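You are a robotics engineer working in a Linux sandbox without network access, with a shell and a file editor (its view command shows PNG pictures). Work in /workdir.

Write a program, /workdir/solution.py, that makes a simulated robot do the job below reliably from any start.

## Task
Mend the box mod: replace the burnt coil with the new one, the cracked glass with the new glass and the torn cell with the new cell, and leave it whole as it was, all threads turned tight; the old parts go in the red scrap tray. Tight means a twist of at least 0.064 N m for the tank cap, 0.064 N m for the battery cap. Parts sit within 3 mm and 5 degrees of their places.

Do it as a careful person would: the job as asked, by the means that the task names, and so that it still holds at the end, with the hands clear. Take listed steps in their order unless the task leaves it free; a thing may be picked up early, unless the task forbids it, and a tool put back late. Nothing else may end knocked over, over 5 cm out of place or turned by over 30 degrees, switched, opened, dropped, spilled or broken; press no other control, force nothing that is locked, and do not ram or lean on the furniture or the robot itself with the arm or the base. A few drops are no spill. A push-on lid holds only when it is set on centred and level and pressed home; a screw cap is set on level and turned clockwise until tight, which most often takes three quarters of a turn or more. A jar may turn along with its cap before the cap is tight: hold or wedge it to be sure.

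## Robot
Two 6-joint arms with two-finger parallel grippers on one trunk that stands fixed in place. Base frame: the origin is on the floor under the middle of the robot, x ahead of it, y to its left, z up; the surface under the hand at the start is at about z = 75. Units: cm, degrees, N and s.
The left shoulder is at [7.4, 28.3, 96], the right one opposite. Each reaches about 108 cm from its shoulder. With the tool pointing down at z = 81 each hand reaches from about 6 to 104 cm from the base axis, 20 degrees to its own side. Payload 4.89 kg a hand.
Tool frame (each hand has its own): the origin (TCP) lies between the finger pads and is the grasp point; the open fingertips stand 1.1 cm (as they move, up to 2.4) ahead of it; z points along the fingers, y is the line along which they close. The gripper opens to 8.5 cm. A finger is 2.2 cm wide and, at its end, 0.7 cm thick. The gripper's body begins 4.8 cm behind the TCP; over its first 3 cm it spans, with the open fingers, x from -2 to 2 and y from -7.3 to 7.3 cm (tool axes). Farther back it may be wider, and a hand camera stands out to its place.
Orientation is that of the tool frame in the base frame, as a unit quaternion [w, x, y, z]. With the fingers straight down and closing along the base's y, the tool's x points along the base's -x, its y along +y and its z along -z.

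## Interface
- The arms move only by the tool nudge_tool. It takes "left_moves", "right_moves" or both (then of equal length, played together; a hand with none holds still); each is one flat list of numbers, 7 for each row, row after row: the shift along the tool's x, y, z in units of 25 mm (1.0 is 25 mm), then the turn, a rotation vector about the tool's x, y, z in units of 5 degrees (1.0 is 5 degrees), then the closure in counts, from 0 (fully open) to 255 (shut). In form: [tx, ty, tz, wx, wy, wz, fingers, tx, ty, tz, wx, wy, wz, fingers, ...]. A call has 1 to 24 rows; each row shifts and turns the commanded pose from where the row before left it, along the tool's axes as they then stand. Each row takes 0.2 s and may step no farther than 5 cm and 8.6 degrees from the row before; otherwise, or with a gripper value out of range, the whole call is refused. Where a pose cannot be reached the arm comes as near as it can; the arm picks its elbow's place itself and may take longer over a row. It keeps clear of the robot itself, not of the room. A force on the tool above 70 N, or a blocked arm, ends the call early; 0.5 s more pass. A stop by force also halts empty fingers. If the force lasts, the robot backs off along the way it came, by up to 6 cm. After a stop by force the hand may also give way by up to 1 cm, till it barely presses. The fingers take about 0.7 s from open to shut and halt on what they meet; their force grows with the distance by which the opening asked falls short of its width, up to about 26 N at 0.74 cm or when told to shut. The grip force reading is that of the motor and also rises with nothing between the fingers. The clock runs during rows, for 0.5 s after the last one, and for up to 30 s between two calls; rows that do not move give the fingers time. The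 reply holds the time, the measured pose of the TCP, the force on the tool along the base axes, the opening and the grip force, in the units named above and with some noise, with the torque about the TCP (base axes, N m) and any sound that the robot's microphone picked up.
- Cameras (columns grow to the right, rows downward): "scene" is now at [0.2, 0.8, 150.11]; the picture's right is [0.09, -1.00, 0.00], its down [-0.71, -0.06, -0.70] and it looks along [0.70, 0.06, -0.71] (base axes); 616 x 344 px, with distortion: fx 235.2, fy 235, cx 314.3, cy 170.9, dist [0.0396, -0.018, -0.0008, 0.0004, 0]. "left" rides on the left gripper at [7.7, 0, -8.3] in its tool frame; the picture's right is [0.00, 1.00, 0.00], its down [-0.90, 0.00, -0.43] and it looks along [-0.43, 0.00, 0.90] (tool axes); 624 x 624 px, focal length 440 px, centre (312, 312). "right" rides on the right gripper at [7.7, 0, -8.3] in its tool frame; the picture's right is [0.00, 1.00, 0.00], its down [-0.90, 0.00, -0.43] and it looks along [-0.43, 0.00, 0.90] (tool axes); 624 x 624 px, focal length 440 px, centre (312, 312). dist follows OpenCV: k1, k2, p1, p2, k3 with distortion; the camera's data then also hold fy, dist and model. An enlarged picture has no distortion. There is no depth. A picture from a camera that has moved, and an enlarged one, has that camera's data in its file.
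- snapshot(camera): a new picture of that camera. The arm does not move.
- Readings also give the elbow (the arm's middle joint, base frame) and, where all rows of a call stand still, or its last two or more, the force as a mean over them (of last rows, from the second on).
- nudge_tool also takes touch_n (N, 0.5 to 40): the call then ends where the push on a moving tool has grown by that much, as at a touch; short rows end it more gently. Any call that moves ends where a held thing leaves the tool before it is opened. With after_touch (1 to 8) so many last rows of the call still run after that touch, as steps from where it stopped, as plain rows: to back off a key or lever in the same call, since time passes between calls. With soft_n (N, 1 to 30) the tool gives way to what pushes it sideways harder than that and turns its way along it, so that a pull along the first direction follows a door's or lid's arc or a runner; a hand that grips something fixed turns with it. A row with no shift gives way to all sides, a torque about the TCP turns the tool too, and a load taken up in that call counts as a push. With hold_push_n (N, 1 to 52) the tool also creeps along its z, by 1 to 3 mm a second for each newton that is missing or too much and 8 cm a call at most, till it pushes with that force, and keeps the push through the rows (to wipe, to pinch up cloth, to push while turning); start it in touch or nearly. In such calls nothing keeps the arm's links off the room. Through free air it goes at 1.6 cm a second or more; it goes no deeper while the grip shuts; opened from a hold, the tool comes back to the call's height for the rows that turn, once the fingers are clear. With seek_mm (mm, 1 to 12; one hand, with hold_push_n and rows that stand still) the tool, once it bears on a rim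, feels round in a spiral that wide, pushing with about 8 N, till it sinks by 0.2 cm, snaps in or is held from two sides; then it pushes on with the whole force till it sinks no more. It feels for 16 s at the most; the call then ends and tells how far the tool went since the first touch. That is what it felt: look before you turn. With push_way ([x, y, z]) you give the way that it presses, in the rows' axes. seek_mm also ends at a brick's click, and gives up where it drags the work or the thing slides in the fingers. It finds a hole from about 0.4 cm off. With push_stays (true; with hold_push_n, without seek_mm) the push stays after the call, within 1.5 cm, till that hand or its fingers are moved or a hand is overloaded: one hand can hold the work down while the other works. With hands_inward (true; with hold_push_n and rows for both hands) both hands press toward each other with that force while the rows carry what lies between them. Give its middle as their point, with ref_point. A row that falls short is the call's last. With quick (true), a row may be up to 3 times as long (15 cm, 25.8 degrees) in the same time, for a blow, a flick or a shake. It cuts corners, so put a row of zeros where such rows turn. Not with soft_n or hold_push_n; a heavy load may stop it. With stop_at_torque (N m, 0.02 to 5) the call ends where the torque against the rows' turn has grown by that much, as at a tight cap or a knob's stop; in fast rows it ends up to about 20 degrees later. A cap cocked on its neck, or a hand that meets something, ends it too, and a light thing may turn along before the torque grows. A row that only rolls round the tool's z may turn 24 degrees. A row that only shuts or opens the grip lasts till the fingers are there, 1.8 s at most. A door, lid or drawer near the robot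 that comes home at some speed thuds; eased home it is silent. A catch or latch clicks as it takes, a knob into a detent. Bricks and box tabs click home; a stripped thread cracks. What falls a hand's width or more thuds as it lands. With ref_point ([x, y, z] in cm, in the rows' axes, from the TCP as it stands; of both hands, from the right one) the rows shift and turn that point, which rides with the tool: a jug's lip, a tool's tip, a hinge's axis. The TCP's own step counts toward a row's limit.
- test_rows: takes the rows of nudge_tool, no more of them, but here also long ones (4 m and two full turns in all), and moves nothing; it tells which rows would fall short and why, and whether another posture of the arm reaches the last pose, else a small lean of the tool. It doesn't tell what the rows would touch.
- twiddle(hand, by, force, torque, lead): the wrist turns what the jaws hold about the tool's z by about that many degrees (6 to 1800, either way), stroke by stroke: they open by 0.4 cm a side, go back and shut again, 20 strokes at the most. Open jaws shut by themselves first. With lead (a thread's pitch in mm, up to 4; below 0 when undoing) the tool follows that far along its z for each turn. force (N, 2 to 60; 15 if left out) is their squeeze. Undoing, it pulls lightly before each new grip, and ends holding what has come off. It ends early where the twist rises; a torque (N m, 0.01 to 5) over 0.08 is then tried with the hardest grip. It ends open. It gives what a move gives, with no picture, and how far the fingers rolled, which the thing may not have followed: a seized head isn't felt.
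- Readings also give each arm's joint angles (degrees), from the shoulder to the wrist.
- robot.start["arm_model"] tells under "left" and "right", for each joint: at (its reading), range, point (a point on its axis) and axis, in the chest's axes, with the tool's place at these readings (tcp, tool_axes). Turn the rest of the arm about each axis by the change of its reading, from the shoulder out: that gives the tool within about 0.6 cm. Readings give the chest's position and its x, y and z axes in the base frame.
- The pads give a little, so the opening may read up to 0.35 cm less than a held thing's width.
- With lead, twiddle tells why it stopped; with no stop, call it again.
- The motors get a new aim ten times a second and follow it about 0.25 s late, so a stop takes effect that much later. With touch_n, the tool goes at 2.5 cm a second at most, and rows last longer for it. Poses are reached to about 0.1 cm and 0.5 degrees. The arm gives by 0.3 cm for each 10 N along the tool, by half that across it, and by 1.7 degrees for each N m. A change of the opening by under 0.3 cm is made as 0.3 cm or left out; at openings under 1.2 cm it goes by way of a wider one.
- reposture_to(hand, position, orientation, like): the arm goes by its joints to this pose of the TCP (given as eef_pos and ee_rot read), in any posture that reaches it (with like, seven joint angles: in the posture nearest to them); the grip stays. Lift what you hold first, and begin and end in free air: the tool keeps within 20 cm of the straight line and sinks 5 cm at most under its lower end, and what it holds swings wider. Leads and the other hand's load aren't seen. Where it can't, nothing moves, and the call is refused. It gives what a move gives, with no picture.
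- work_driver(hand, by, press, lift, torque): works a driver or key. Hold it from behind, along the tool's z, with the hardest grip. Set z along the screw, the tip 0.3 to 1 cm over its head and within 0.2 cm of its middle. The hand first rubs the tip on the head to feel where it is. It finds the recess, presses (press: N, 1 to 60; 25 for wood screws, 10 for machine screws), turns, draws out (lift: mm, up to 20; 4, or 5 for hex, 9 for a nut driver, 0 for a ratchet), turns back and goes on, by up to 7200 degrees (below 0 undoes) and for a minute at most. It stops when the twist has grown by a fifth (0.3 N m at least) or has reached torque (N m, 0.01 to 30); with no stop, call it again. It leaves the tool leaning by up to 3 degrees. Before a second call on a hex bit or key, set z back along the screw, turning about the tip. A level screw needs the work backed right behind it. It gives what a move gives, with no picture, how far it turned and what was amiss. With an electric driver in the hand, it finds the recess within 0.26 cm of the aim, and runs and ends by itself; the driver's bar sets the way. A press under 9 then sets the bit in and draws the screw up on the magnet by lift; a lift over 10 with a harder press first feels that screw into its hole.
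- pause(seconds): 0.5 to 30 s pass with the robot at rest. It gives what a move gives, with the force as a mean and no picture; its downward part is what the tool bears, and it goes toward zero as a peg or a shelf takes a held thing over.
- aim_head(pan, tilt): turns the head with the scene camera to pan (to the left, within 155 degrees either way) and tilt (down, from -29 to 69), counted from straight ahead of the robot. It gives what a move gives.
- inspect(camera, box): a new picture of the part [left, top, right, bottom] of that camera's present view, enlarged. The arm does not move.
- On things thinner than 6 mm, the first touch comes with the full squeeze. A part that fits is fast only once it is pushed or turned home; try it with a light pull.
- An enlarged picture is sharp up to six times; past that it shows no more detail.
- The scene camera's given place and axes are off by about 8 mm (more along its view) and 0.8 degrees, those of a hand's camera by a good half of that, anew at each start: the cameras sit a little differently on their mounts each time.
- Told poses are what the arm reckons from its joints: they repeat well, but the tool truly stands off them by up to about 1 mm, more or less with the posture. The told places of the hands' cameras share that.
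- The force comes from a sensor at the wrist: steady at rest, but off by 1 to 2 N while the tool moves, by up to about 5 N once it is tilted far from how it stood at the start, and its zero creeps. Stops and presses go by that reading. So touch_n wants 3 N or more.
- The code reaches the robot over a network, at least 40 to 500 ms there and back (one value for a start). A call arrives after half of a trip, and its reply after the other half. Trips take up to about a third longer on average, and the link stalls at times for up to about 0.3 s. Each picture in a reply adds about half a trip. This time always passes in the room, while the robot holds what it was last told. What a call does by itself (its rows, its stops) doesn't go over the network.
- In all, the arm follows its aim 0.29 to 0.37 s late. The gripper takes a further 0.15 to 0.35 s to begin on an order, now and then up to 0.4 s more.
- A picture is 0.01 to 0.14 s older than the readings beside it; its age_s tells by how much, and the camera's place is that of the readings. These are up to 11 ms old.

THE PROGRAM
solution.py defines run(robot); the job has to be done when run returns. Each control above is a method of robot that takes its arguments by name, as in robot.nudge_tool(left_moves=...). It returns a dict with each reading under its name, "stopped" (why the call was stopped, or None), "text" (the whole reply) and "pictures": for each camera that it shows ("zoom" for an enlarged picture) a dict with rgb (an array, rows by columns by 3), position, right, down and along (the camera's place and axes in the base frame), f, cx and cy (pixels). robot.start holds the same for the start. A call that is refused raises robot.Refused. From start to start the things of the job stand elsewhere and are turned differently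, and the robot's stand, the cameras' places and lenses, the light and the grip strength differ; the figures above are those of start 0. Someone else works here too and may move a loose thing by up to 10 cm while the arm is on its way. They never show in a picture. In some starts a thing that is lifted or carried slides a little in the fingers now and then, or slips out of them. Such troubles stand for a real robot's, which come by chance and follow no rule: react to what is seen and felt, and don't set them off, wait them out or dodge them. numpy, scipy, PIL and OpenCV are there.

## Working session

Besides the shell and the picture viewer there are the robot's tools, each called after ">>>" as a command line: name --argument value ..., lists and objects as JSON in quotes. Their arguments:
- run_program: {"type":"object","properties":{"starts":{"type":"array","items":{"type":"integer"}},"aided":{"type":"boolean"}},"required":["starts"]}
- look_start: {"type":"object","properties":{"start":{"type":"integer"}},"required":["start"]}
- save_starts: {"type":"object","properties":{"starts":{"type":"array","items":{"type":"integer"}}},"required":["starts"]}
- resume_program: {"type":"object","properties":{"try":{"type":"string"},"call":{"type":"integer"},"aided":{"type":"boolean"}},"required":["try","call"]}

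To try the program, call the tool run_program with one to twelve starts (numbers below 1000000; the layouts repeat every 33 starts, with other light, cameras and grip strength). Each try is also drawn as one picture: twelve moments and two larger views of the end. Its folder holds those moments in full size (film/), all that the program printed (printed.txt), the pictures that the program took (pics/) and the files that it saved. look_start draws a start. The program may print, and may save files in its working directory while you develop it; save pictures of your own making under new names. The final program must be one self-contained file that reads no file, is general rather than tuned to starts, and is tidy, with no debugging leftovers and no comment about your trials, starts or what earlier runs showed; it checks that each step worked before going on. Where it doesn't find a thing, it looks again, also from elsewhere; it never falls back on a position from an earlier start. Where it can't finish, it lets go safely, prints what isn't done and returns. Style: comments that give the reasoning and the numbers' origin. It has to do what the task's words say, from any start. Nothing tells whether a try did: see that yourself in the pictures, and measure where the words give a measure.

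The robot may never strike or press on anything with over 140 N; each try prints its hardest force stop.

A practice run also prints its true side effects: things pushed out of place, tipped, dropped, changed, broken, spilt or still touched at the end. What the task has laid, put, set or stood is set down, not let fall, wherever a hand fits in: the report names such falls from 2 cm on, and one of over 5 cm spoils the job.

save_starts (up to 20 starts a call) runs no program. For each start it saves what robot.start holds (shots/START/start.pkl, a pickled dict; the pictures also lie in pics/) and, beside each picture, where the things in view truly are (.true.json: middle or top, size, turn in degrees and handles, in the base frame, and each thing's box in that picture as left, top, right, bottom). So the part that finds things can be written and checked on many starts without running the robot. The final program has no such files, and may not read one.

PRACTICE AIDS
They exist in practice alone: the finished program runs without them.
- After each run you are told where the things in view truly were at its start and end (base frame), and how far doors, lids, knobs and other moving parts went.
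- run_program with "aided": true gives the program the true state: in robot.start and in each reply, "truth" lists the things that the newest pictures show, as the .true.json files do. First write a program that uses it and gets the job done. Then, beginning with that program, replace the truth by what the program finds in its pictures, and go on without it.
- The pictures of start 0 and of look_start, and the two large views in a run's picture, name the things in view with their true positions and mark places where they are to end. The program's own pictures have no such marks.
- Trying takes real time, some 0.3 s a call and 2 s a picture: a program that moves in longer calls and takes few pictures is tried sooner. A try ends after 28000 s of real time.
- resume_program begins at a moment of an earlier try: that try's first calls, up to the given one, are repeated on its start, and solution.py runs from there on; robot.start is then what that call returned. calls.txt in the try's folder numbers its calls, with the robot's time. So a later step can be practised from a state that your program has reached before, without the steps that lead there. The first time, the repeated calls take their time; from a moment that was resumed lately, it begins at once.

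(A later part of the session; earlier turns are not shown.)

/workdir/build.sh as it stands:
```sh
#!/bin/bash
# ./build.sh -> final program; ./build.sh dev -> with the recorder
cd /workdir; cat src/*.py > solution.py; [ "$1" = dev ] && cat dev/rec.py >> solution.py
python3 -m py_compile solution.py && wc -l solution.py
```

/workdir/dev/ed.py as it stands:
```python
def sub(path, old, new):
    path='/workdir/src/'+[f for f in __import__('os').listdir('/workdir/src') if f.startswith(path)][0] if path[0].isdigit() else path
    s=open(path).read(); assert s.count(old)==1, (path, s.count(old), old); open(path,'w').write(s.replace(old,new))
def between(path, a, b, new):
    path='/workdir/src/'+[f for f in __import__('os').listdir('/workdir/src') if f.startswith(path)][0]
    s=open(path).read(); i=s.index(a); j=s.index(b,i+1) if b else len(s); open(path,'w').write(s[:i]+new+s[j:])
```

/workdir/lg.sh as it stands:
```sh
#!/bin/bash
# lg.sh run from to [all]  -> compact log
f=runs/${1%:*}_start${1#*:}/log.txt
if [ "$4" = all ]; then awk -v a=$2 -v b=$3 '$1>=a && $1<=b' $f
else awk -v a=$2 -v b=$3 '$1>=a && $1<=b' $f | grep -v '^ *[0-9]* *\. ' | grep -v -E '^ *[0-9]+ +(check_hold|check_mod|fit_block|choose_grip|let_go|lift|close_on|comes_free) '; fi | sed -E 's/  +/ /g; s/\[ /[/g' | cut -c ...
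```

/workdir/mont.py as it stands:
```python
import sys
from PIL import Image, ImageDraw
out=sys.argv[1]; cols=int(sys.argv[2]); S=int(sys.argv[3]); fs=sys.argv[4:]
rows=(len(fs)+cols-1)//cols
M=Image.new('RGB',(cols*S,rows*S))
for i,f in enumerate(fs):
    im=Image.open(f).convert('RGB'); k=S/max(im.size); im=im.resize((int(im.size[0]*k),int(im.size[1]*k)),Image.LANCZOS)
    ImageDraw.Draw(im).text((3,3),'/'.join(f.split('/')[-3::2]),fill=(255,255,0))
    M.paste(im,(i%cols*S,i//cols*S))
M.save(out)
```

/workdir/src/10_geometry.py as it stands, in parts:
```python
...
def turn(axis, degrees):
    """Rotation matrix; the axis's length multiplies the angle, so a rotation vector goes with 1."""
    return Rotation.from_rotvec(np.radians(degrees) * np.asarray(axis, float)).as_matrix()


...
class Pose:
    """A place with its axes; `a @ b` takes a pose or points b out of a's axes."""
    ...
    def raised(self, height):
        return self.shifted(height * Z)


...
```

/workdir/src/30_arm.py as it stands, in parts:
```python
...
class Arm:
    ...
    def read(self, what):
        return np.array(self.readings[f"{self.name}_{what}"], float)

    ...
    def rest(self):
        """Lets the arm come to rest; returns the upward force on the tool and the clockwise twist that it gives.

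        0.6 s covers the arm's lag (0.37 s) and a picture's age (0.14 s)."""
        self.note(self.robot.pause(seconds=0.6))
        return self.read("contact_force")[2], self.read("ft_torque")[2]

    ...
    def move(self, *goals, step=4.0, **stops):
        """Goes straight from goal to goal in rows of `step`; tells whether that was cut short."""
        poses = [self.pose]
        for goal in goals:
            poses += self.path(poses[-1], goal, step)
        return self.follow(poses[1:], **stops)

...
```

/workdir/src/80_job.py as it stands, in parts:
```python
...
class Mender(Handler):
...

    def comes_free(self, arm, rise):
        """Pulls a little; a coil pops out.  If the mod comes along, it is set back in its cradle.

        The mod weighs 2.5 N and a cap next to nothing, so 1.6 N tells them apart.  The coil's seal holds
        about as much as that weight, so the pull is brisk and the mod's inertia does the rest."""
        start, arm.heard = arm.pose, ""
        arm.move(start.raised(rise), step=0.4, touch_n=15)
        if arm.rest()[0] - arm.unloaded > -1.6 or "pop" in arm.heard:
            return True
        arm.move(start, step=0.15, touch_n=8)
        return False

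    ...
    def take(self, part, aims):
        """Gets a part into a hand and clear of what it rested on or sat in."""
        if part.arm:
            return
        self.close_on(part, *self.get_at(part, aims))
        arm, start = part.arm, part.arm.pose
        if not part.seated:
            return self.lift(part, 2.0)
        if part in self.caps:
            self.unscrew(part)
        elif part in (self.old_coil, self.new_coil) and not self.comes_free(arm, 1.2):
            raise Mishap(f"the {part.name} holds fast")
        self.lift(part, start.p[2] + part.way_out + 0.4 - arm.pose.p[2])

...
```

>>> run_program --starts '[108,110]' --aided true

```text
start 108: the program ran to its end; ended at 1097 s after 593 calls; force stops 0; side effects: none; picture: runs/040_start108/film.png
truly, at the start (base frame, cm): new glass middle [82.8, 14.1, 78.1], turned 66.0 degrees; new cell middle [90.7, 12.6, 78.5], turned 149.0 degrees; new coil middle [89.3, 1.7, 75.9], turned 85.0 degrees; tank cap middle [84.8, -10.3, 88.0], turned -90.0 degrees; battery cap middle [84.8, -14.1, 84.5], turned -90.0 degrees; cracked glass middle [84.8, -10.3, 85.9], turned -90.0 degrees; scrap tray top [87.4, -29.6, 75.7], turned -109.0 degrees; red scrap tray middle [87.4, -29.6, 76.5], turned -109.0 degrees; box mod middle [84.8, -12.2, 80.5], turned -90.0 degrees; service cradle middle [84.8, -12.2, 77.0], turned -90.0 degrees
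truly, at the end (base frame, cm): new glass middle [84.7, -10.3, 85.9], turned 138.0 degrees; new cell middle [84.8, -14.2, 81.8], turned -136.0 degrees; new coil middle [84.8, -10.3, 85.2], turned 40.0 degrees; tank cap middle [84.8, -10.3, 88.0], turned -122.0 degrees; battery cap middle [84.8, -14.1, 84.5], turned -75.0 degrees; burnt coil middle [86.8, -30.8, 77.0], turned -91.0 degrees; cracked glass middle [86.0, -33.7, 77.1], turned -106.0 degrees; torn cell middle [88.1, -27.0, 76.6], turned -105.0 degrees; scrap tray top [87.4, -29.6, 75.7], turned -109.0 degrees
truly, parts that move: 12 V socket switch turns from -12 (shut) to 12 (open) degrees: -12 at the start, -12 to -12 on the way, -12 at the end; outlet B switch turns from -12 (shut) to 12 (open) degrees: -12 at the start, -12 to -12 on the way, -12 at the end; puff tester's pump knob slides from 0 (shut) to 78 (open) mm: -0 at the start, -0 to -0 on the way, -0 at the end; blister cover turns from 0 (shut) to 120 (open) degrees: -0 at the start, -0 to -0 on the way, -0 at the end; near tobacco pack's tray slides from 0 (shut) to 78 (open) mm: 0 at the start, 0 to 0 on the way, 0 at the end
The tank cap is tight: 0.29 N m after 722 degrees.
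The battery cap is tight: 0.23 N m after 717 degrees.
The mod is mended.
calls 593 pictures 72 time 1097 cpu 72 wall 552

start 110: the program ran to its end; ended at 1330 s after 705 calls; force stops 0; side effects: none; picture: runs/040_start110/film.png
truly, at the start (base frame, cm): new glass middle [89.7, 6.2, 76.7], turned -116.0 degrees; new cell middle [76.6, 1.0, 75.9], turned -93.0 degrees; new coil middle [79.4, 11.9, 75.6], turned -141.0 degrees; tank cap middle [84.8, -10.3, 88.0], turned -90.0 degrees; battery cap middle [84.8, -14.1, 84.5], turned -90.0 degrees; cracked glass middle [84.8, -10.3, 85.9], turned -90.0 degrees; scrap tray top [85.8, -34.1, 75.7], turned -89.0 degrees; red scrap tray middle [85.8, -34.1, 76.5], turned -89.0 degrees; box mod middle [84.8, -12.2, 80.5], turned -90.0 degrees; service cradle middle [84.8, -12.2, 77.0], turned -90.0 degrees; new parts holder middle [84.8, 7.0, 76.3], turned -90.0 degrees
truly, at the end (base frame, cm): new glass middle [84.8, -10.3, 85.9], turned -56.0 degrees; new cell middle [84.8, -14.1, 81.8], turned -41.0 degrees; new coil middle [84.8, -10.3, 85.2], turned -4.0 degrees; tank cap middle [84.8, -10.3, 88.0], turned -136.0 degrees; battery cap middle [84.8, -14.1, 84.5], turned -68.0 degrees; burnt coil middle [85.8, -35.4, 77.0], turned -90.0 degrees; cracked glass middle [85.9, -38.4, 77.1], turned -89.0 degrees; torn cell middle [85.6, -31.4, 76.6], turned -60.0 degrees; scrap tray top [85.8, -34.1, 75.7], turned -89.0 degrees
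truly, parts that move: puff tester's pump knob slides from 0 (shut) to 78 (open) mm: -0 at the start, -0 to -0 on the way, -0 at the end; blister cover turns from 0 (shut) to 120 (open) degrees: -0 at the start, -0 to -0 on the way, -0 at the end; 12 V socket switch turns from -12 (shut) to 12 (open) degrees: -12 at the start, -12 to -12 on the way, -12 at the end
Trying again: the burnt coil holds fast.
Trying again: the burnt coil holds fast.
The tank cap is tight: 0.35 N m after 722 degrees.
Trying again: the new cell is not as it was.
Trying again: the battery cap is not as it was.
The battery cap is tight: 0.19 N m after 716 degrees.
The mod is mended.
calls 705 pictures 94 time 1330 cpu 119 wall 680
```

```bash
cd /workdir; ls runs/039_start108 runs/039_start108/pics | head -30 | tr '\n' ' '; echo; awk 'NR>=140 && NR<=215' runs/039_start108/calls.txt | cut -c1-150; grep -n '!!' runs/040_start110/log.txt
```

```text
runs/039_start108: calls.txt film film.png pics printed.txt solution.py  runs/039_start108/pics: 000_left.json 000_left.png 000_right.json 000_right.png 000_scene.json 000_scene.png 005_zoom.json 005_zoom.png 009_zoom.json 009_zoom.png 010_zoom.json 010_zoom.png 016_zoom.json 016_zoom.png 017_zoom.json 017_zoom.png 021_zoom.json 021_zoom.png 024_zoom.json 024_zoom.png 028_zoom.json 
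140 271.8 s inspect
141 273.3 s pause
142 273.6 s inspect
143 276.5 s nudge_tool
144 279.4 s nudge_tool
145 280.8 s nudge_tool
146 282.4 s nudge_tool
147 283.8 s pause
148 284.1 s inspect
149 290.0 s nudge_tool
150 291.1 s nudge_tool
151 292.4 s pause
152 292.7 s inspect
153 294.6 s nudge_tool
154 296.9 s nudge_tool
155 298.0 s nudge_tool
156 300.7 s nudge_tool
157 302.5 s nudge_tool
158 303.9 s pause
159 304.1 s inspect
160 308.1 s nudge_tool
161 309.4 s pause
162 309.7 s inspect
163 319.7 s nudge_tool
164 321.5 s nudge_tool
165 322.9 s pause
166 323.1 s inspect
167 325.0 s nudge_tool
168 327.1 s nudge_tool
169 328.2 s nudge_tool
170 334.2 s nudge_tool
171 335.4 s nudge_tool
172 340.3 s nudge_tool
173 341.7 s pause
174 341.9 s inspect
175 345.9 s nudge_tool
176 347.2 s pause
177 347.5 s inspect
178 356.1 s nudge_tool
179 358.0 s nudge_tool
180 359.3 s pause
181 359.6 s inspect
182 361.5 s nudge_tool
183 363.8 s nudge_tool
184 364.8 s nudge_tool
185 365.9 s nudge_tool
186 366.9 s nudge_tool
187 367.9 s nudge_tool
188 369.0 s nudge_tool
189 370.0 s nudge_tool
190 371.5 s nudge_tool
191 373.5 s nudge_tool
192 377.5 s nudge_tool
193 378.9 s pause
194 379.1 s inspect
195 381.2 s nudge_tool
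196 384.2 s nudge_tool
197 385.6 s nudge_tool
198 387.3 s nudge_tool
199 388.6 s pause
200 388.9 s inspect
201 393.7 s nudge_tool
202 394.8 s nudge_tool
203 396.1 s pause
204 396.4 s inspect
205 398.3 s nudge_tool
206 400.6 s nudge_tool
207 401.6 s nudge_tool
208 402.7 s nudge_tool
209 404.1 s nudge_tool
210 406.1 s nudge_tool
211 410.4 s nudge_tool
212 411.8 s pause
213 412.0 s inspect
214 414.5 s nudge_tool
215 417.6 s nudge_tool
237: 135   !! Mishap('the burnt coil holds fast')
271: 153   !! Mishap('the burnt coil holds fast')
1030: 497     !! Mishap('the new cell is not as it was')
1251: 586     !! Mishap('the battery cap is not as it was')
```

```bash
cd /workdir; W=170 ./lg.sh 040:108 138 165 all | grep -v ' fit (' | head -50
```

```text
 138 fit_block v22 P[87.39 -29.31 74.94] z[0. 0. 1.]
 138 = fit_block True 
 138 check_hold burnt coil
 140 = check_hold None held [-0.05 0. 2.54] tilt 0.0 
 141 TRUTH burnt coil [86.9, -30.8, 78.1] yaw -91.0 tilt 1
 141 . r 9 touch_=4 [86.81, -30.72, 80.49] F [-0.7, -0.6, 0.7] Tz 0.01 w 1.2 25.4 
 142 TRUTH burnt coil [86.8, -30.8, 77.0] yaw -91.0 tilt 0
 142 . r 16 touch_=3 [86.78, -30.71, 79.4] F [-0.5, -0.4, 1.1] Tz 0.01 w 1.2 24.3 STOP the force on the tool changed by as much as was asked; the c
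 142 let_go burnt coil
 143 . r 1 [86.78, -30.7, 79.41] F [-0.5, -0.6, 0.7] Tz 0.02 w 2.28 0.1 
 144 . r 4 [86.76, -30.7, 82.5] F [-0.6, -0.1, 0.2] Tz -0.01 w 2.28 0.1 
 144 = let_go P[86.79 -30.65 76.86] z[-0. -0.01 1. ] 
 144 check_part burnt coil right
 146 = check_part None P[86.76 -30.7 76.93] z[-0. 0. 1.] 
 146 = scrap True 
 146 fit new coil
 146 choose_grip new coil () False
 146 = choose_grip right tilt 52 P[87.9 1.99 78.13] z[0.61 -0.12 -0.79] 
 146 close_on new coil right P[-2.26 -0.2 1.37] z[0.79 0.07 -0.62] 2.30
 146 check_part new coil
 147 . r 16 [44.04, -49.99, 102.95] F [0.3, -0.6, 0.5] Tz 0.02 w 2.28 0.0 
 148 . l 19 [85.45, 2.02, 93.15] F [0.3, -0.2, 0.8] Tz 0.0 w 8.52 0.0 
 150 = check_part None P[89.25 1.68 75.87] z[-1. 0.09 0. ] 
 151 . l 19 [44.22, 50.14, 102.67] F [0.8, -0.5, -0.3] Tz -0.01 w 8.52 0.1 
 152 . r 21 [87.96, 1.87, 80.87] F [-1.5, -1.5, -0.5] Tz 0.19 w 2.28 0.1 
 153 . r 1 [87.97, 1.86, 80.83] F [-1.2, -1.3, -0.6] Tz 0.16 w 2.28 0.0 
 154 . r 1 touch_=6 [87.87, 2.08, 79.53] F [-1.0, -1.5, -1.1] Tz 0.21 w 2.28 0.1 
 155 . r 8 touch_=4 [87.95, 1.87, 78.14] F [-1.3, -1.0, -0.4] Tz 0.15 w 2.28 0.1 
 156 . r 1 [87.84, 1.97, 78.3] F [-1.4, -1.4, -1.5] Tz 0.19 w 2.28 0.1 
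 157 . r 1 [87.97, 2.08, 78.18] F [-1.0, -1.6, -1.1] Tz 0.19 w 2.28 0.0 
 158 . r 1 [87.94, 1.95, 78.32] F [-1.7, -1.9, -1.0] Tz 0.21 w 2.28 0.1 
 159 . r 1 [87.87, 1.97, 78.2] F [-0.5, -1.8, 1.2] Tz 0.24 w 2.28 0.2 
 160 . r 1 [87.87, 1.97, 78.2] F [-0.6, -1.4, 0.4] Tz 0.21 w 2.28 0.1 
 161 . r 1 [87.88, 2.07, 78.24] F [-1.0, -1.9, -0.6] Tz 0.21 w 2.28 0.3 
 162 . r 1 [87.88, 2.07, 78.24] F [-1.0, -1.6, -0.8] Tz 0.19 w 1.15 25.0 
 162 = close_on None held [0.35 -0. 2.74] 
 162 lift new coil 2.00
 163 TRUTH new coil [89.3, 1.6, 77.9] yaw 85.0 tilt 90
 163 . r 6 touch_=15 [87.93, 2.03, 80.19] F [-1.5, -1.3, -1.4] Tz 0.16 w 1.15 25.2 
 163 set_down new coil ()
 164 TRUTH new coil [66.9, -4.3, 79.4] yaw -33.0 tilt 2
 164 . r 17 [68.42, -5.97, 80.62] F [2.1, -0.2, 4.4] Tz 0.1 w 1.15 24.2 
 164 check_hold new coil
```

```bash
cd /workdir; cd runs/039_start108; ls pics | grep -E '^(1[4-9]|2[0-9])[0-9]_zoom.png' | tr '\n' ' '; cd ../..; python3 mont.py /tmp/m.png 4 380 $(for n in 148 152 159 162 166 174 177 181 194 200 204 213; do ls runs/039_start108/pics/${n}_zoom.png 2>/dev/null; done)
```

```text
143_zoom.png 145_zoom.png 152_zoom.png 156_zoom.png 173_zoom.png 175_zoom.png 181_zoom.png 186_zoom.png 193_zoom.png 197_zoom.png 201_zoom.png 210_zoom.png 214_zoom.png 218_zoom.png 232_zoom.png 239_zoom.png 243_zoom.png 253_zoom.png 259_zoom.png 265_zoom.png 274_zoom.png 277_zoom.png 296_zoom.png 
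```

View /tmp/m.png

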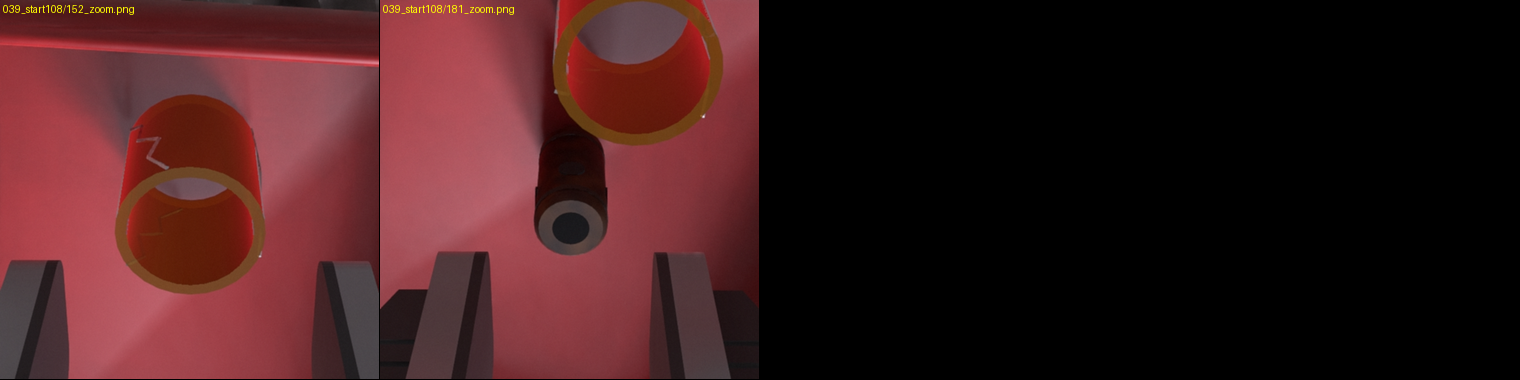

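```bash
cd /workdir; python3 mont.py /tmp/m.png 4 330 $(for n in 186 193 197 201 210 214 218 232 239 243 253 259; do ls runs/039_start108/pics/${n}_zoom.png 2>/dev/null; done); W=150 ./lg.sh 040:110 128 136 all | grep -v ' fit ('; W=150 ./lg.sh 040:110 150 172 all | grep -E 'comes_free|touch_=(15|8)|pop|close_on'; W=170 ./lg.sh 040:110 578 600 | head -40
```

```text
 128 . r 1 touch_=6 [84.82, -10.36, 89.32] F [0.2, 0.8, 0.6] Tz 0.01 w 2.3 0.1 
 129 . r 8 touch_=4 [84.86, -10.26, 87.73] F [-0.2, -0.1, 0.2] Tz -0.01 w 2.3 0.1 
 130 . r 1 [84.83, -10.26, 87.91] F [0.2, 0.0, 0.0] Tz 0.0 w 2.3 0.1 
 131 . r 1 [84.83, -10.25, 87.69] F [0.4, 0.1, -0.1] Tz -0.02 w 2.3 0.1 
 132 . r 1 [84.82, -10.26, 87.7] F [0.2, 0.4, 0.5] Tz -0.03 w 1.21 43.2 
 132 = close_on None held [0.03 0. 2.43] 
 132 comes_free right 1.20
 133 TRUTH battery cap [84.8, -14.1, 85.6] yaw -90.0 tilt 0
 133 TRUTH burnt coil [84.8, -10.3, 86.4] yaw -90.0 tilt 0
 133 TRUTH box mod [84.8, -12.2, 81.7] yaw -90.0 tilt 0
 133 . r 4 touch_=15 [84.81, -10.28, 88.88] F [0.2, -0.1, -2.9] Tz -0.01 w 1.21 42.7 
 135 TRUTH battery cap [84.8, -14.1, 84.5] yaw -90.0 tilt 0
 135 TRUTH burnt coil [84.8, -10.3, 85.2] yaw -90.0 tilt 0
 135 TRUTH box mod [84.8, -12.2, 80.5] yaw -90.0 tilt 0
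 135 . r 8 touch_=8 [84.85, -10.27, 87.75] F [0.2, 0.5, -2.0] Tz 0.0 w 1.21 42.9 
 135 = comes_free False 
 135 !! Mishap('the burnt coil holds fast')
 135 let_go burnt coil
 136 . r 1 [84.85, -10.27, 87.75] F [0.4, 0.4, 0.6] Tz 0.0 w 2.38 0.1 
 150 = close_on None held [0.04 -0. 2.49] 
 150 comes_free right 1.20
 151 . r 4 touch_=15 [84.78, -10.25, 88.81] F [0.1, 0.1, -2.6] Tz -0.02 w 1.21 42.5 
 153 . r 8 touch_=8 [84.77, -10.26, 87.86] F [0.3, 0.0, -1.9] Tz 0.0 w 1.21 43.0 
 153 = comes_free False 
 155 close_on burnt coil right P[0. 0. 2.47] z[0. 0. -1.] 2.30
 166 = close_on None held [-0. -0. 2.58] 
 166 comes_free right 1.20
 167 . r 4 touch_=15 [84.79, -10.26, 89.0] F [0.0, 0.0, -0.5] Tz -0.01 w 1.21 43.2 heard: pop
 168 = comes_free True 
 169 . r 1 touch_=15 [84.79, -10.29, 89.24] F [-0.1, 0.0, 0.0] Tz -0.02 w 1.21 42.5 
 578 TRUTH new cell [84.9, -14.2, 81.9] yaw -43.0 tilt 0
 578 = lower_onto_mod True 
 580 = let_go P[84.86 -14.14 81.91] z[-0. -0. 1.] 
 580 height_on_mod new cell right
 582 fit (v75) found 0.52 moved [0.03 0.01 0. ] 
 582 = check_mod None [84.83 -12.25 75.06] yaw 0.6 
 582 fit (v75) found 0.72 moved [0. 0. 0.07] paint 0.00
 582 = height_on_mod -0.01 
 582 = fit True 
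 582 fit battery cap
 582 = choose_grip right tilt 0 P[66.85 -20.12 78.24] z[0. -0. -1.] 
 583 TRUTH battery cap [60.2, -17.5, 76.1] yaw -142.0 tilt 0
 584 TRUTH battery cap [58.1, -16.6, 76.1] yaw -142.0 tilt 0
 584 check_part battery cap right
 586 fit (v76) found 0.06 moved [-0. -0.01 0. ] paint 0.00
 586 fit (v76) found 0.08 moved [0. -0.03 0. ] paint 0.00
 586 fit (v76) found 0.08 moved [0.05 -0. 0. ] paint 0.00
 586 fit (v76) found 0.06 moved [0.02 -0.01 0. ] paint 0.00
 586 fit (v76) found 0.06 moved [0.04 -0.04 0. ] paint 0.00
 586 fit (v76) found 0.06 moved [-0.01 -0.01 0. ] paint 0.00
 586 fit (v76) found 0.05 moved [0.01 -0.02 -0. ] paint 0.00
 586 !! Mishap('the battery cap is not as it was')
 586 find battery cap
 586 identify battery cap [66.85 -20.12 76.21] (75.21)
 593 fit (v77 v78) found 0.06 moved [-0.02 0.01 0. ] paint 0.00
 593 fit (v77 v78) found 0.05 moved [0. -0.01 -0.01] paint 0.00
 593 fit (v77 v78) found 0.06 moved [-0. -0.01 -0. ] paint 0.00
 593 fit (v77 v78) found 0.06 moved [-0. 0.02 0. ] paint 0.00
 593 fit (v77 v78) found 0.06 moved [-0.03 -0. 0.01] paint 0.00
 593 fit (v77 v78) found 0.06 moved [-0.01 -0.02 -0.01] paint 0.00
 593 fit (v77 v78) found 0.05 moved [-0. -0.02 -0.02] paint 0.00
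 593 fit (v77 v78) found 0.06 moved [0.01 0.02 -0.03] paint 0.00
 593 fit (v77 v78) found 0.06 moved [-0.01 -0.01 -0.01] paint 0.00
 593 fit (v77 v78) found 0.06 moved [0.02 -0.01 -0.03] paint 0.00
 593 fit (v77 v78) found 0.06 moved [-0.01 -0.01 0.01] paint 0.00
 593 fit (v77 v78) found 0.06 moved [-0. 0. 0.01] paint 0.00
 593 fit (v77 v78) found 0.07 moved [0. 0. 0.01] paint 0.00
 593 fit (v77 v78) found 0.06 moved [-0.01 -0.01 0.01] paint 0.00
 593 fit (v77 v78) found 0.06 moved [-0.02 -0.01 0.02] paint 0.00
 593 fit (v77 v78) found 0.06 moved [-0.02 0.01 0.01] paint 0.00
```

View /tmp/m.png

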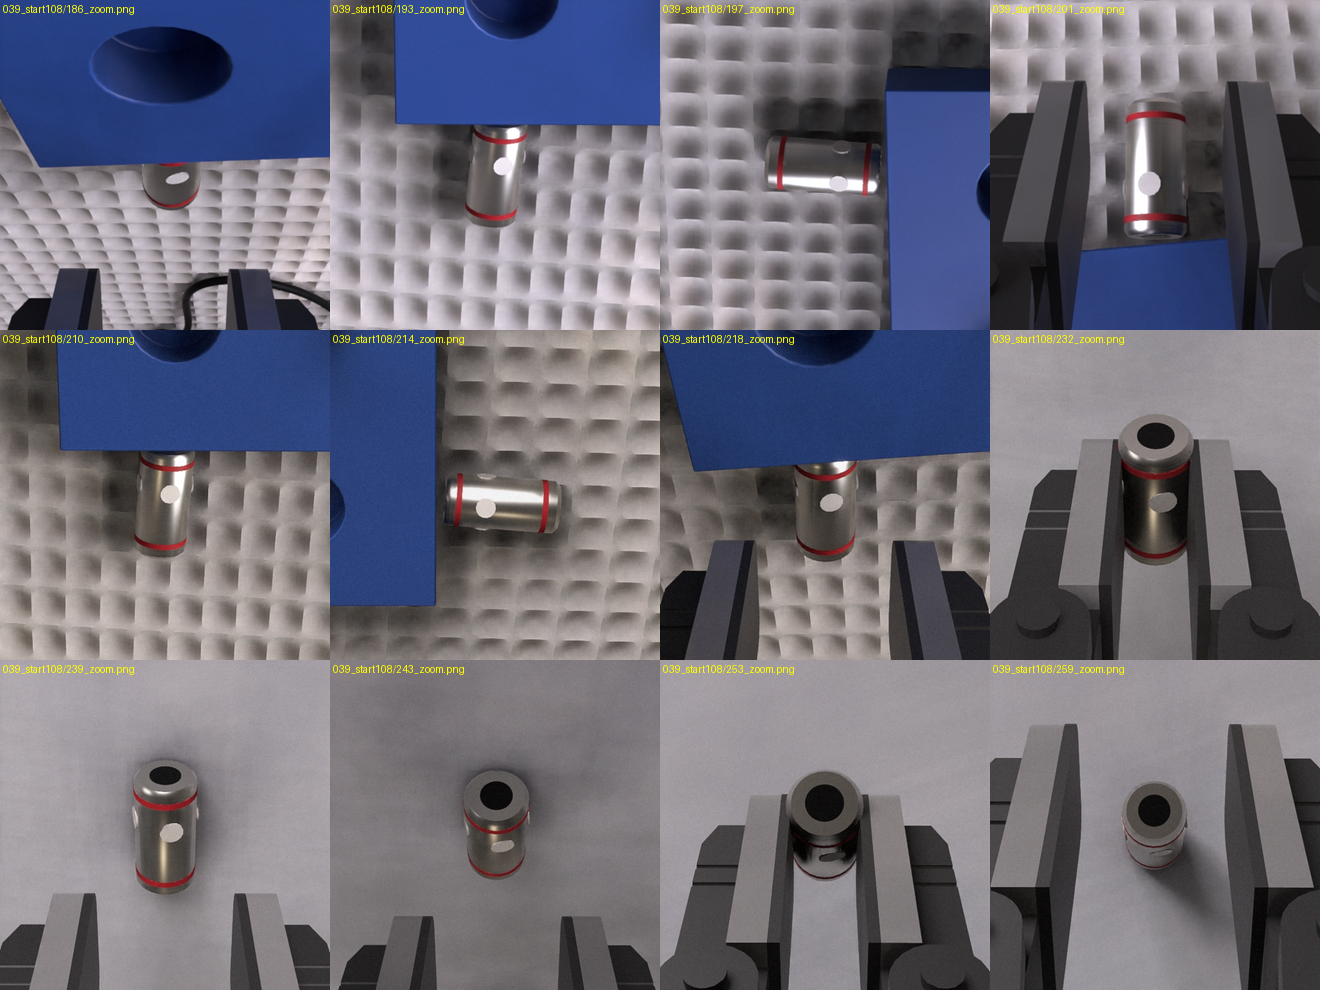

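```bash
cd /workdir; cat > dev/x_pull.py <<'E'
def run(robot):
    def go(rows, **k):
        r = robot.nudge_tool(right_moves=[float(v) for row in rows for v in (row[0]/2.5,row[1]/2.5,row[2]/2.5,row[3]/5,row[4]/5,row[5]/5,255)], **k)
        heard=[l for l in r['text'].splitlines() if l.startswith('heard')]
        T=r.get('truth'); T=T['things'] if isinstance(T,dict) else T or []
        print(r['right_eef_pos'], r['right_contact_force'], r['right_ft_torque'], heard, [(t['name'],t['centre']) for t in T if t['name'] in('box mod','service cradle')])
        return bool(heard)
    for name, rows, k in VARIANTS:
        print(name)
        if go(rows, **k): print('POPPED'); return
        go([[0]*6]*2)
        go([[-v for v in row] for row in rows[::-1] for _ in range(1)])
E
(echo 'VARIANTS=[("straight",[[0,0,-.3,0,0,0]]*4,dict(touch_n=15)),("straight",[[0,0,-.3,0,0,0]]*4,dict(touch_n=15)),("twist",[[0,0,-.3,0,0,5]]*4,dict(touch_n=15)),("fast",[[0,0,-1.2,0,0,0]],{}),("side",[[0,.05,-.3,0,0,0]]*4,dict(touch_n=15))]'; cat dev/x_pull.py) > solution.py; sed -n 128,134p runs/040_start110/calls.txt
```

```text
128 250.5 s nudge_tool
129 253.1 s nudge_tool
130 254.1 s nudge_tool
131 255.2 s nudge_tool
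132 256.7 s nudge_tool
133 258.4 s nudge_tool
134 259.7 s pause
```

>>> resume_program --try "040_start110" --call 132 --aided true

```text
start 110: the program ran to its end; ended at 268 s after 7 calls; force stops 0; side effects: coil burnt is still touched; picture: runs/041_start110/film.png
truly, at the start (base frame, cm): new glass middle [89.7, 6.2, 76.7], turned -116.0 degrees; new cell middle [76.6, 1.0, 75.9], turned -93.0 degrees; new coil middle [79.4, 11.9, 75.6], turned -141.0 degrees; tank cap middle [84.8, -10.3, 88.0], turned -90.0 degrees; battery cap middle [84.8, -14.1, 84.5], turned -90.0 degrees; cracked glass middle [84.8, -10.3, 85.9], turned -90.0 degrees; scrap tray top [85.8, -34.1, 75.7], turned -89.0 degrees; red scrap tray middle [85.8, -34.1, 76.5], turned -89.0 degrees; box mod middle [84.8, -12.2, 80.5], turned -90.0 degrees; service cradle middle [84.8, -12.2, 77.0], turned -90.0 degrees; new parts holder middle [84.8, 7.0, 76.3], turned -90.0 degrees
truly, at the end (base frame, cm): new glass middle [89.7, 6.2, 76.7], turned -116.0 degrees; new cell middle [76.6, 1.0, 75.9], turned -93.0 degrees; new coil middle [79.4, 11.9, 75.6], turned -141.0 degrees; tank cap middle [66.8, -20.2, 76.9], turned 150.0 degrees; battery cap middle [84.8, -14.1, 84.5], turned -90.0 degrees; burnt coil middle [84.8, -10.3, 86.4], turned -110.0 degrees; box mod middle [84.8, -12.2, 80.5], turned -90.0 degrees; service cradle middle [84.8, -12.2, 77.0], turned -90.0 degrees; new parts holder middle [84.8, 7.0, 76.3], turned -90.0 degrees; assembled e-cigarette's atomiser middle [107.7, -9.0, 75.8], turned 178.0 degrees; assembled e-cigarette's battery middle [107.6, -13.0, 75.8], turned 178.0 degrees; assembled e-cigarette's cartridge middle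 [107.8, -7.2, 75.8], turned 178.0 degrees; red scrap tray middle [85.8, -34.1, 76.5], turned -89.0 degrees; USB plug middle [107.4, -0.8, 75.8], turned -123.0 degrees; charging lead middle [105.0, 5.2, 75.5]; adapter's folding pins middle [109.1, 0.6, 76.5], turned to 0.0 degrees (shut 0.0, open 90.0)
truly, parts that move: puff tester's pump knob slides from 0 (shut) to 78 (open) mm: -0 at the start, -0 to -0 on the way, -0 at the end; blister cover turns from 0 (shut) to 120 (open) degrees: -0 at the start, -0 to -0 on the way, -0 at the end; 12 V socket switch turns from -12 (shut) to 12 (open) degrees: -12 at the start, -12 to -12 on the way, -12 at the end; adapter's folding pins turns from 0 (shut) to 90 (open) degrees: 0 at the start, 0 to 0 on the way, 0 at the end
straight
[84.8, -10.28, 88.86] [0.2, 0.1, -2.8] [-0.02, 0.04, -0.01] [] [('box mod', [84.8, -12.2, 81.6]), ('service cradle', [84.8, -12.2, 77.0])]
[84.8, -10.28, 88.88] [0.5, 0.2, -2.7] [-0.04, 0.09, -0.02] [] [('box mod', [84.8, -12.2, 81.7]), ('service cradle', [84.8, -12.2, 77.0])]
[84.82, -10.25, 87.72] [-0.1, 0.7, -1.0] [-0.08, 0.02, -0.01] [] [('box mod', [84.8, -12.2, 80.5]), ('service cradle', [84.8, -12.2, 77.0])]
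straight
[84.82, -10.29, 88.91] [0.3, 0.3, -3.0] [-0.01, 0.05, 0.0] [] [('box mod', [84.8, -12.2, 81.7]), ('service cradle', [84.8, -12.2, 77.0])]
[84.82, -10.29, 88.92] [0.0, -0.2, -2.8] [0.05, 0.02, -0.01] [] [('box mod', [84.8, -12.2, 81.7]), ('service cradle', [84.8, -12.2, 77.0])]
[84.82, -10.3, 87.74] [0.3, 0.4, -1.6] [-0.04, 0.07, 0.01] [] [('box mod', [84.8, -12.2, 80.5]), ('service cradle', [84.8, -12.2, 77.0])]
twist
[84.81, -10.27, 88.93] [-0.2, 0.2, -0.4] [-0.04, -0.02, -0.02] ['heard: pop'] [('box mod', [84.8, -12.2, 80.5]), ('service cradle', [84.8, -12.2, 77.0])]
POPPED
```

```bash
cd /workdir; W=120 ./lg.sh 037:21 144 152 all | grep -E 'close_on|comes_free|touch_=15'; (echo 'VARIANTS=[("straight",[[0,0,-.3,0,0,0]]*4,dict(touch_n=15)),("twist",[[0,0,-.3,0,0,5]]*4,dict(touch_n=15)),("twist back",[[0,0,-.3,0,0,-5]]*4,dict(touch_n=15)),("fast",[[0,0,-1.2,0,0,0]],{}),("side",[[0,.05,-.3,0,0,0]]*4,dict(touch_n=15))]'; cat dev/x_pull.py) > solution.py
```

```text
 148 = close_on None held [-0. -0. 2.5] 
 148 comes_free right 1.20
 149 . r 4 touch_=15 [79.76, -5.22, 88.79] F [-0.1, -0.2, -2.8] Tz -0.02 w 1.2 43.7 
 151 = comes_free False 
```

>>> resume_program --try "040_start110" --call 150

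```text
start 110: the program ran to its end; ended at 288 s after 4 calls; force stops 0; side effects: coil burnt is still touched; picture: runs/042_start110/film.png
truly, at the start (base frame, cm): new glass middle [89.7, 6.2, 76.7], turned -116.0 degrees; new cell middle [76.6, 1.0, 75.9], turned -93.0 degrees; new coil middle [79.4, 11.9, 75.6], turned -141.0 degrees; tank cap middle [84.8, -10.3, 88.0], turned -90.0 degrees; battery cap middle [84.8, -14.1, 84.5], turned -90.0 degrees; cracked glass middle [84.8, -10.3, 85.9], turned -90.0 degrees; scrap tray top [85.8, -34.1, 75.7], turned -89.0 degrees; red scrap tray middle [85.8, -34.1, 76.5], turned -89.0 degrees; box mod middle [84.8, -12.2, 80.5], turned -90.0 degrees; service cradle middle [84.8, -12.2, 77.0], turned -90.0 degrees; new parts holder middle [84.8, 7.0, 76.3], turned -90.0 degrees
truly, at the end (base frame, cm): new glass middle [89.7, 6.2, 76.7], turned -116.0 degrees; new cell middle [76.6, 1.0, 75.9], turned -93.0 degrees; new coil middle [79.4, 11.9, 75.6], turned -141.0 degrees; tank cap middle [66.8, -20.2, 76.9], turned 150.0 degrees; battery cap middle [84.8, -14.1, 84.5], turned -90.0 degrees; burnt coil middle [84.8, -10.3, 86.4], turned -110.0 degrees; box mod middle [84.8, -12.2, 80.5], turned -90.0 degrees; service cradle middle [84.8, -12.2, 77.0], turned -90.0 degrees; new parts holder middle [84.8, 7.0, 76.3], turned -90.0 degrees; assembled e-cigarette's cartridge middle [107.8, -7.2, 75.8], turned 178.0 degrees; red scrap tray middle [85.8, -34.1, 76.5], turned -89.0 degrees; USB plug middle [107.4, -0.8, 75.8], turned -123.0 degrees; charging lead middle [105.0, 5.2, 75.5]; adapter's folding pins middle [109.1, 0.6, 76.5], turned to 0.0 degrees (shut 0.0, open 90.0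); mains adapter middle [109.3, 3.4, 76.5], turned -124.0 degrees; tobacco cartridge pack middle [113.4, 2.1, 76.0], turned -127.0 degrees
truly, parts that move: adapter's folding pins turns from 0 (shut) to 90 (open) degrees: 0 at the start, 0 to 0 on the way, 0 at the end
straight
[84.78, -10.26, 88.8] [0.0, 0.3, -2.7] [-0.07, 0.03, -0.01] [] []
[84.77, -10.26, 88.81] [0.3, 0.1, -2.7] [-0.06, 0.05, -0.01] [] []
[84.78, -10.23, 87.75] [0.0, 0.6, 0.3] [-0.01, 0.01, 0.0] [] []
twist
[84.81, -10.25, 88.96] [0.0, 0.5, -0.3] [-0.08, 0.02, -0.01] ['heard: pop'] []
POPPED
```

>>> resume_program --try "037_start21" --call 148

```text
start 21: the program ran to its end; ended at 255 s after 4 calls; force stops 0; side effects: coil burnt is still touched; picture: runs/043_start21/film.png
truly, at the start (base frame, cm): new glass middle [74.9, 20.2, 76.4], turned -117.0 degrees; new cell middle [78.6, 3.5, 78.5], turned -164.0 degrees; new coil middle [85.7, 11.0, 75.9], turned -150.0 degrees; tank cap middle [79.8, -5.3, 88.0], turned -90.0 degrees; battery cap middle [79.8, -9.1, 84.5], turned -90.0 degrees; cracked glass middle [79.8, -5.3, 85.9], turned -90.0 degrees; scrap tray top [85.2, -24.0, 75.7], turned -101.0 degrees; new parts holder middle [79.8, 12.0, 76.3], turned -90.0 degrees; box mod middle [79.8, -7.2, 80.5], turned -90.0 degrees
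truly, at the end (base frame, cm): new glass middle [74.9, 20.2, 76.4], turned -117.0 degrees; new cell middle [78.6, 3.5, 78.5], turned -164.0 degrees; new coil middle [85.7, 11.0, 75.9], turned -150.0 degrees; tank cap middle [65.8, -15.3, 76.9], turned 151.0 degrees; battery cap middle [79.8, -9.1, 84.5], turned -90.0 degrees; burnt coil middle [79.8, -5.3, 86.4], turned -110.0 degrees; cracked glass middle [84.2, -28.2, 77.1], turned -90.0 degrees; scrap tray top [85.2, -24.0, 75.7], turned -101.0 degrees; box mod middle [79.8, -7.2, 80.5], turned -90.0 degrees; service cradle middle [79.8, -7.2, 77.0], turned -90.0 degrees; new parts holder middle [79.8, 12.0, 76.3], turned -90.0 degrees; red scrap tray middle [85.2, -24.0, 76.5], turned -101.0 degrees; assembled e-cigarette's atomiser middle [102.7, -4.0, 75.8], turned 178.0 degrees; assembled e-cigarette's battery middle [102.6, -8.0, 75.8], turned 178.0 degrees; assembled e-cigarette's cartridge middle [102.8, -2.2, 75.8], turned 178.0 degrees; USB plug middle [102.4, 4.3, 75.8], turned -123.0 degrees
truly, parts that move: 12 V socket switch turns from -12 (shut) to 12 (open) degrees: -12 at the start, -12 to -12 on the way, -12 at the end; puff tester's pump knob slides from 0 (shut) to 78 (open) mm: -0 at the start, -0 to -0 on the way, -0 at the end; blister cover turns from 0 (shut) to 120 (open) degrees: -0 at the start, -0 to -0 on the way, -0 at the end
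straight
[79.75, -5.26, 88.8] [0.3, -0.3, -2.9] [0.01, 0.01, -0.01] [] []
[79.74, -5.26, 88.78] [0.4, -0.3, -2.6] [0.02, 0.03, -0.02] [] []
[79.75, -5.21, 87.67] [-0.1, 0.4, -0.8] [0.01, -0.02, 0.0] [] []
twist
[79.79, -5.25, 88.84] [0.4, 0.2, -0.4] [-0.03, 0.04, -0.04] ['heard: pop'] []
POPPED
```

```bash
cd /workdir; cat > /tmp/e.py <<'E'
exec(open('dev/ed.py').read())
between('80','    def comes_free(self, arm, rise):','        if arm.rest()[0] - arm.unloaded','''    def comes_free(self, arm, rise, twist=0):
        """Pulls a little, with a clockwise twist in degrees.  If the mod comes along, it is set back in its cradle.

        The mod weighs 2.5 N and a part next to nothing, so 1.6 N tells them apart; a coil also pops."""
        start, arm.heard = arm.pose, ""
        arm.move(start.raised(rise) @ Pose(R=turn(Z, twist)), step=0.4, touch_n=15)
''')
sub('80','''        elif part in (self.old_coil, self.new_coil) and not self.comes_free(arm, 1.2):
''','''        # The coil's seal holds about as much as the mod weighs, and gives more easily while it is twisted.
        if part in (self.old_coil, self.new_coil) and not self.comes_free(arm, 1.2, twist=20):
''')
E
cat dev/ed.py; python3 /tmp/e.py; sed -n '/def comes_free/,/def unscrew/p;/def take/,/def lower_onto/p' src/80_job.py; awk 'length>120' src/*.py
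```

```text
def sub(path, old, new):
    path='/workdir/src/'+[f for f in __import__('os').listdir('/workdir/src') if f.startswith(path)][0] if path[0].isdigit() else path
    s=open(path).read(); assert s.count(old)==1, (path, s.count(old), old); open(path,'w').write(s.replace(old,new))
def between(path, a, b, new):
    path='/workdir/src/'+[f for f in __import__('os').listdir('/workdir/src') if f.startswith(path)][0]
    s=open(path).read(); i=s.index(a); j=s.index(b,i+1) if b else len(s); open(path,'w').write(s[:i]+new+s[j:])
    def comes_free(self, arm, rise, twist=0):
        """Pulls a little, with a clockwise twist in degrees.  If the mod comes along, it is set back in its cradle.

        The mod weighs 2.5 N and a part next to nothing, so 1.6 N tells them apart; a coil also pops."""
        start, arm.heard = arm.pose, ""
        arm.move(start.raised(rise) @ Pose(R=turn(Z, twist)), step=0.4, touch_n=15)
        if arm.rest()[0] - arm.unloaded > -1.6 or "pop" in arm.heard:
            return True
        arm.move(start, step=0.15, touch_n=8)
        return False

    def unscrew(self, cap):
    def take(self, part, aims):
        """Gets a part into a hand and clear of what it rested on or sat in."""
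        if part.arm:
            return
        self.close_on(part, *self.get_at(part, aims))
        arm, start = part.arm, part.arm.pose
        if not part.seated:
            return self.lift(part, 2.0)
        if part in self.caps:
            self.unscrew(part)
        # The coil's seal holds about as much as the mod weighs, and gives more easily while it is twisted.
        if part in (self.old_coil, self.new_coil) and not self.comes_free(arm, 1.2, twist=20):
            raise Mishap(f"the {part.name} holds fast")
        self.lift(part, start.p[2] + part.way_out + 0.4 - arm.pose.p[2])

    def lower_onto_mod(self, part):
```

```bash
cd /workdir; ./build.sh; python3 dev/names.py
```

```text
1838 solution.py
undefined []
unused defs []
unused consts ['WALL']
unused attrs set()
edges unused {'eye'}
```

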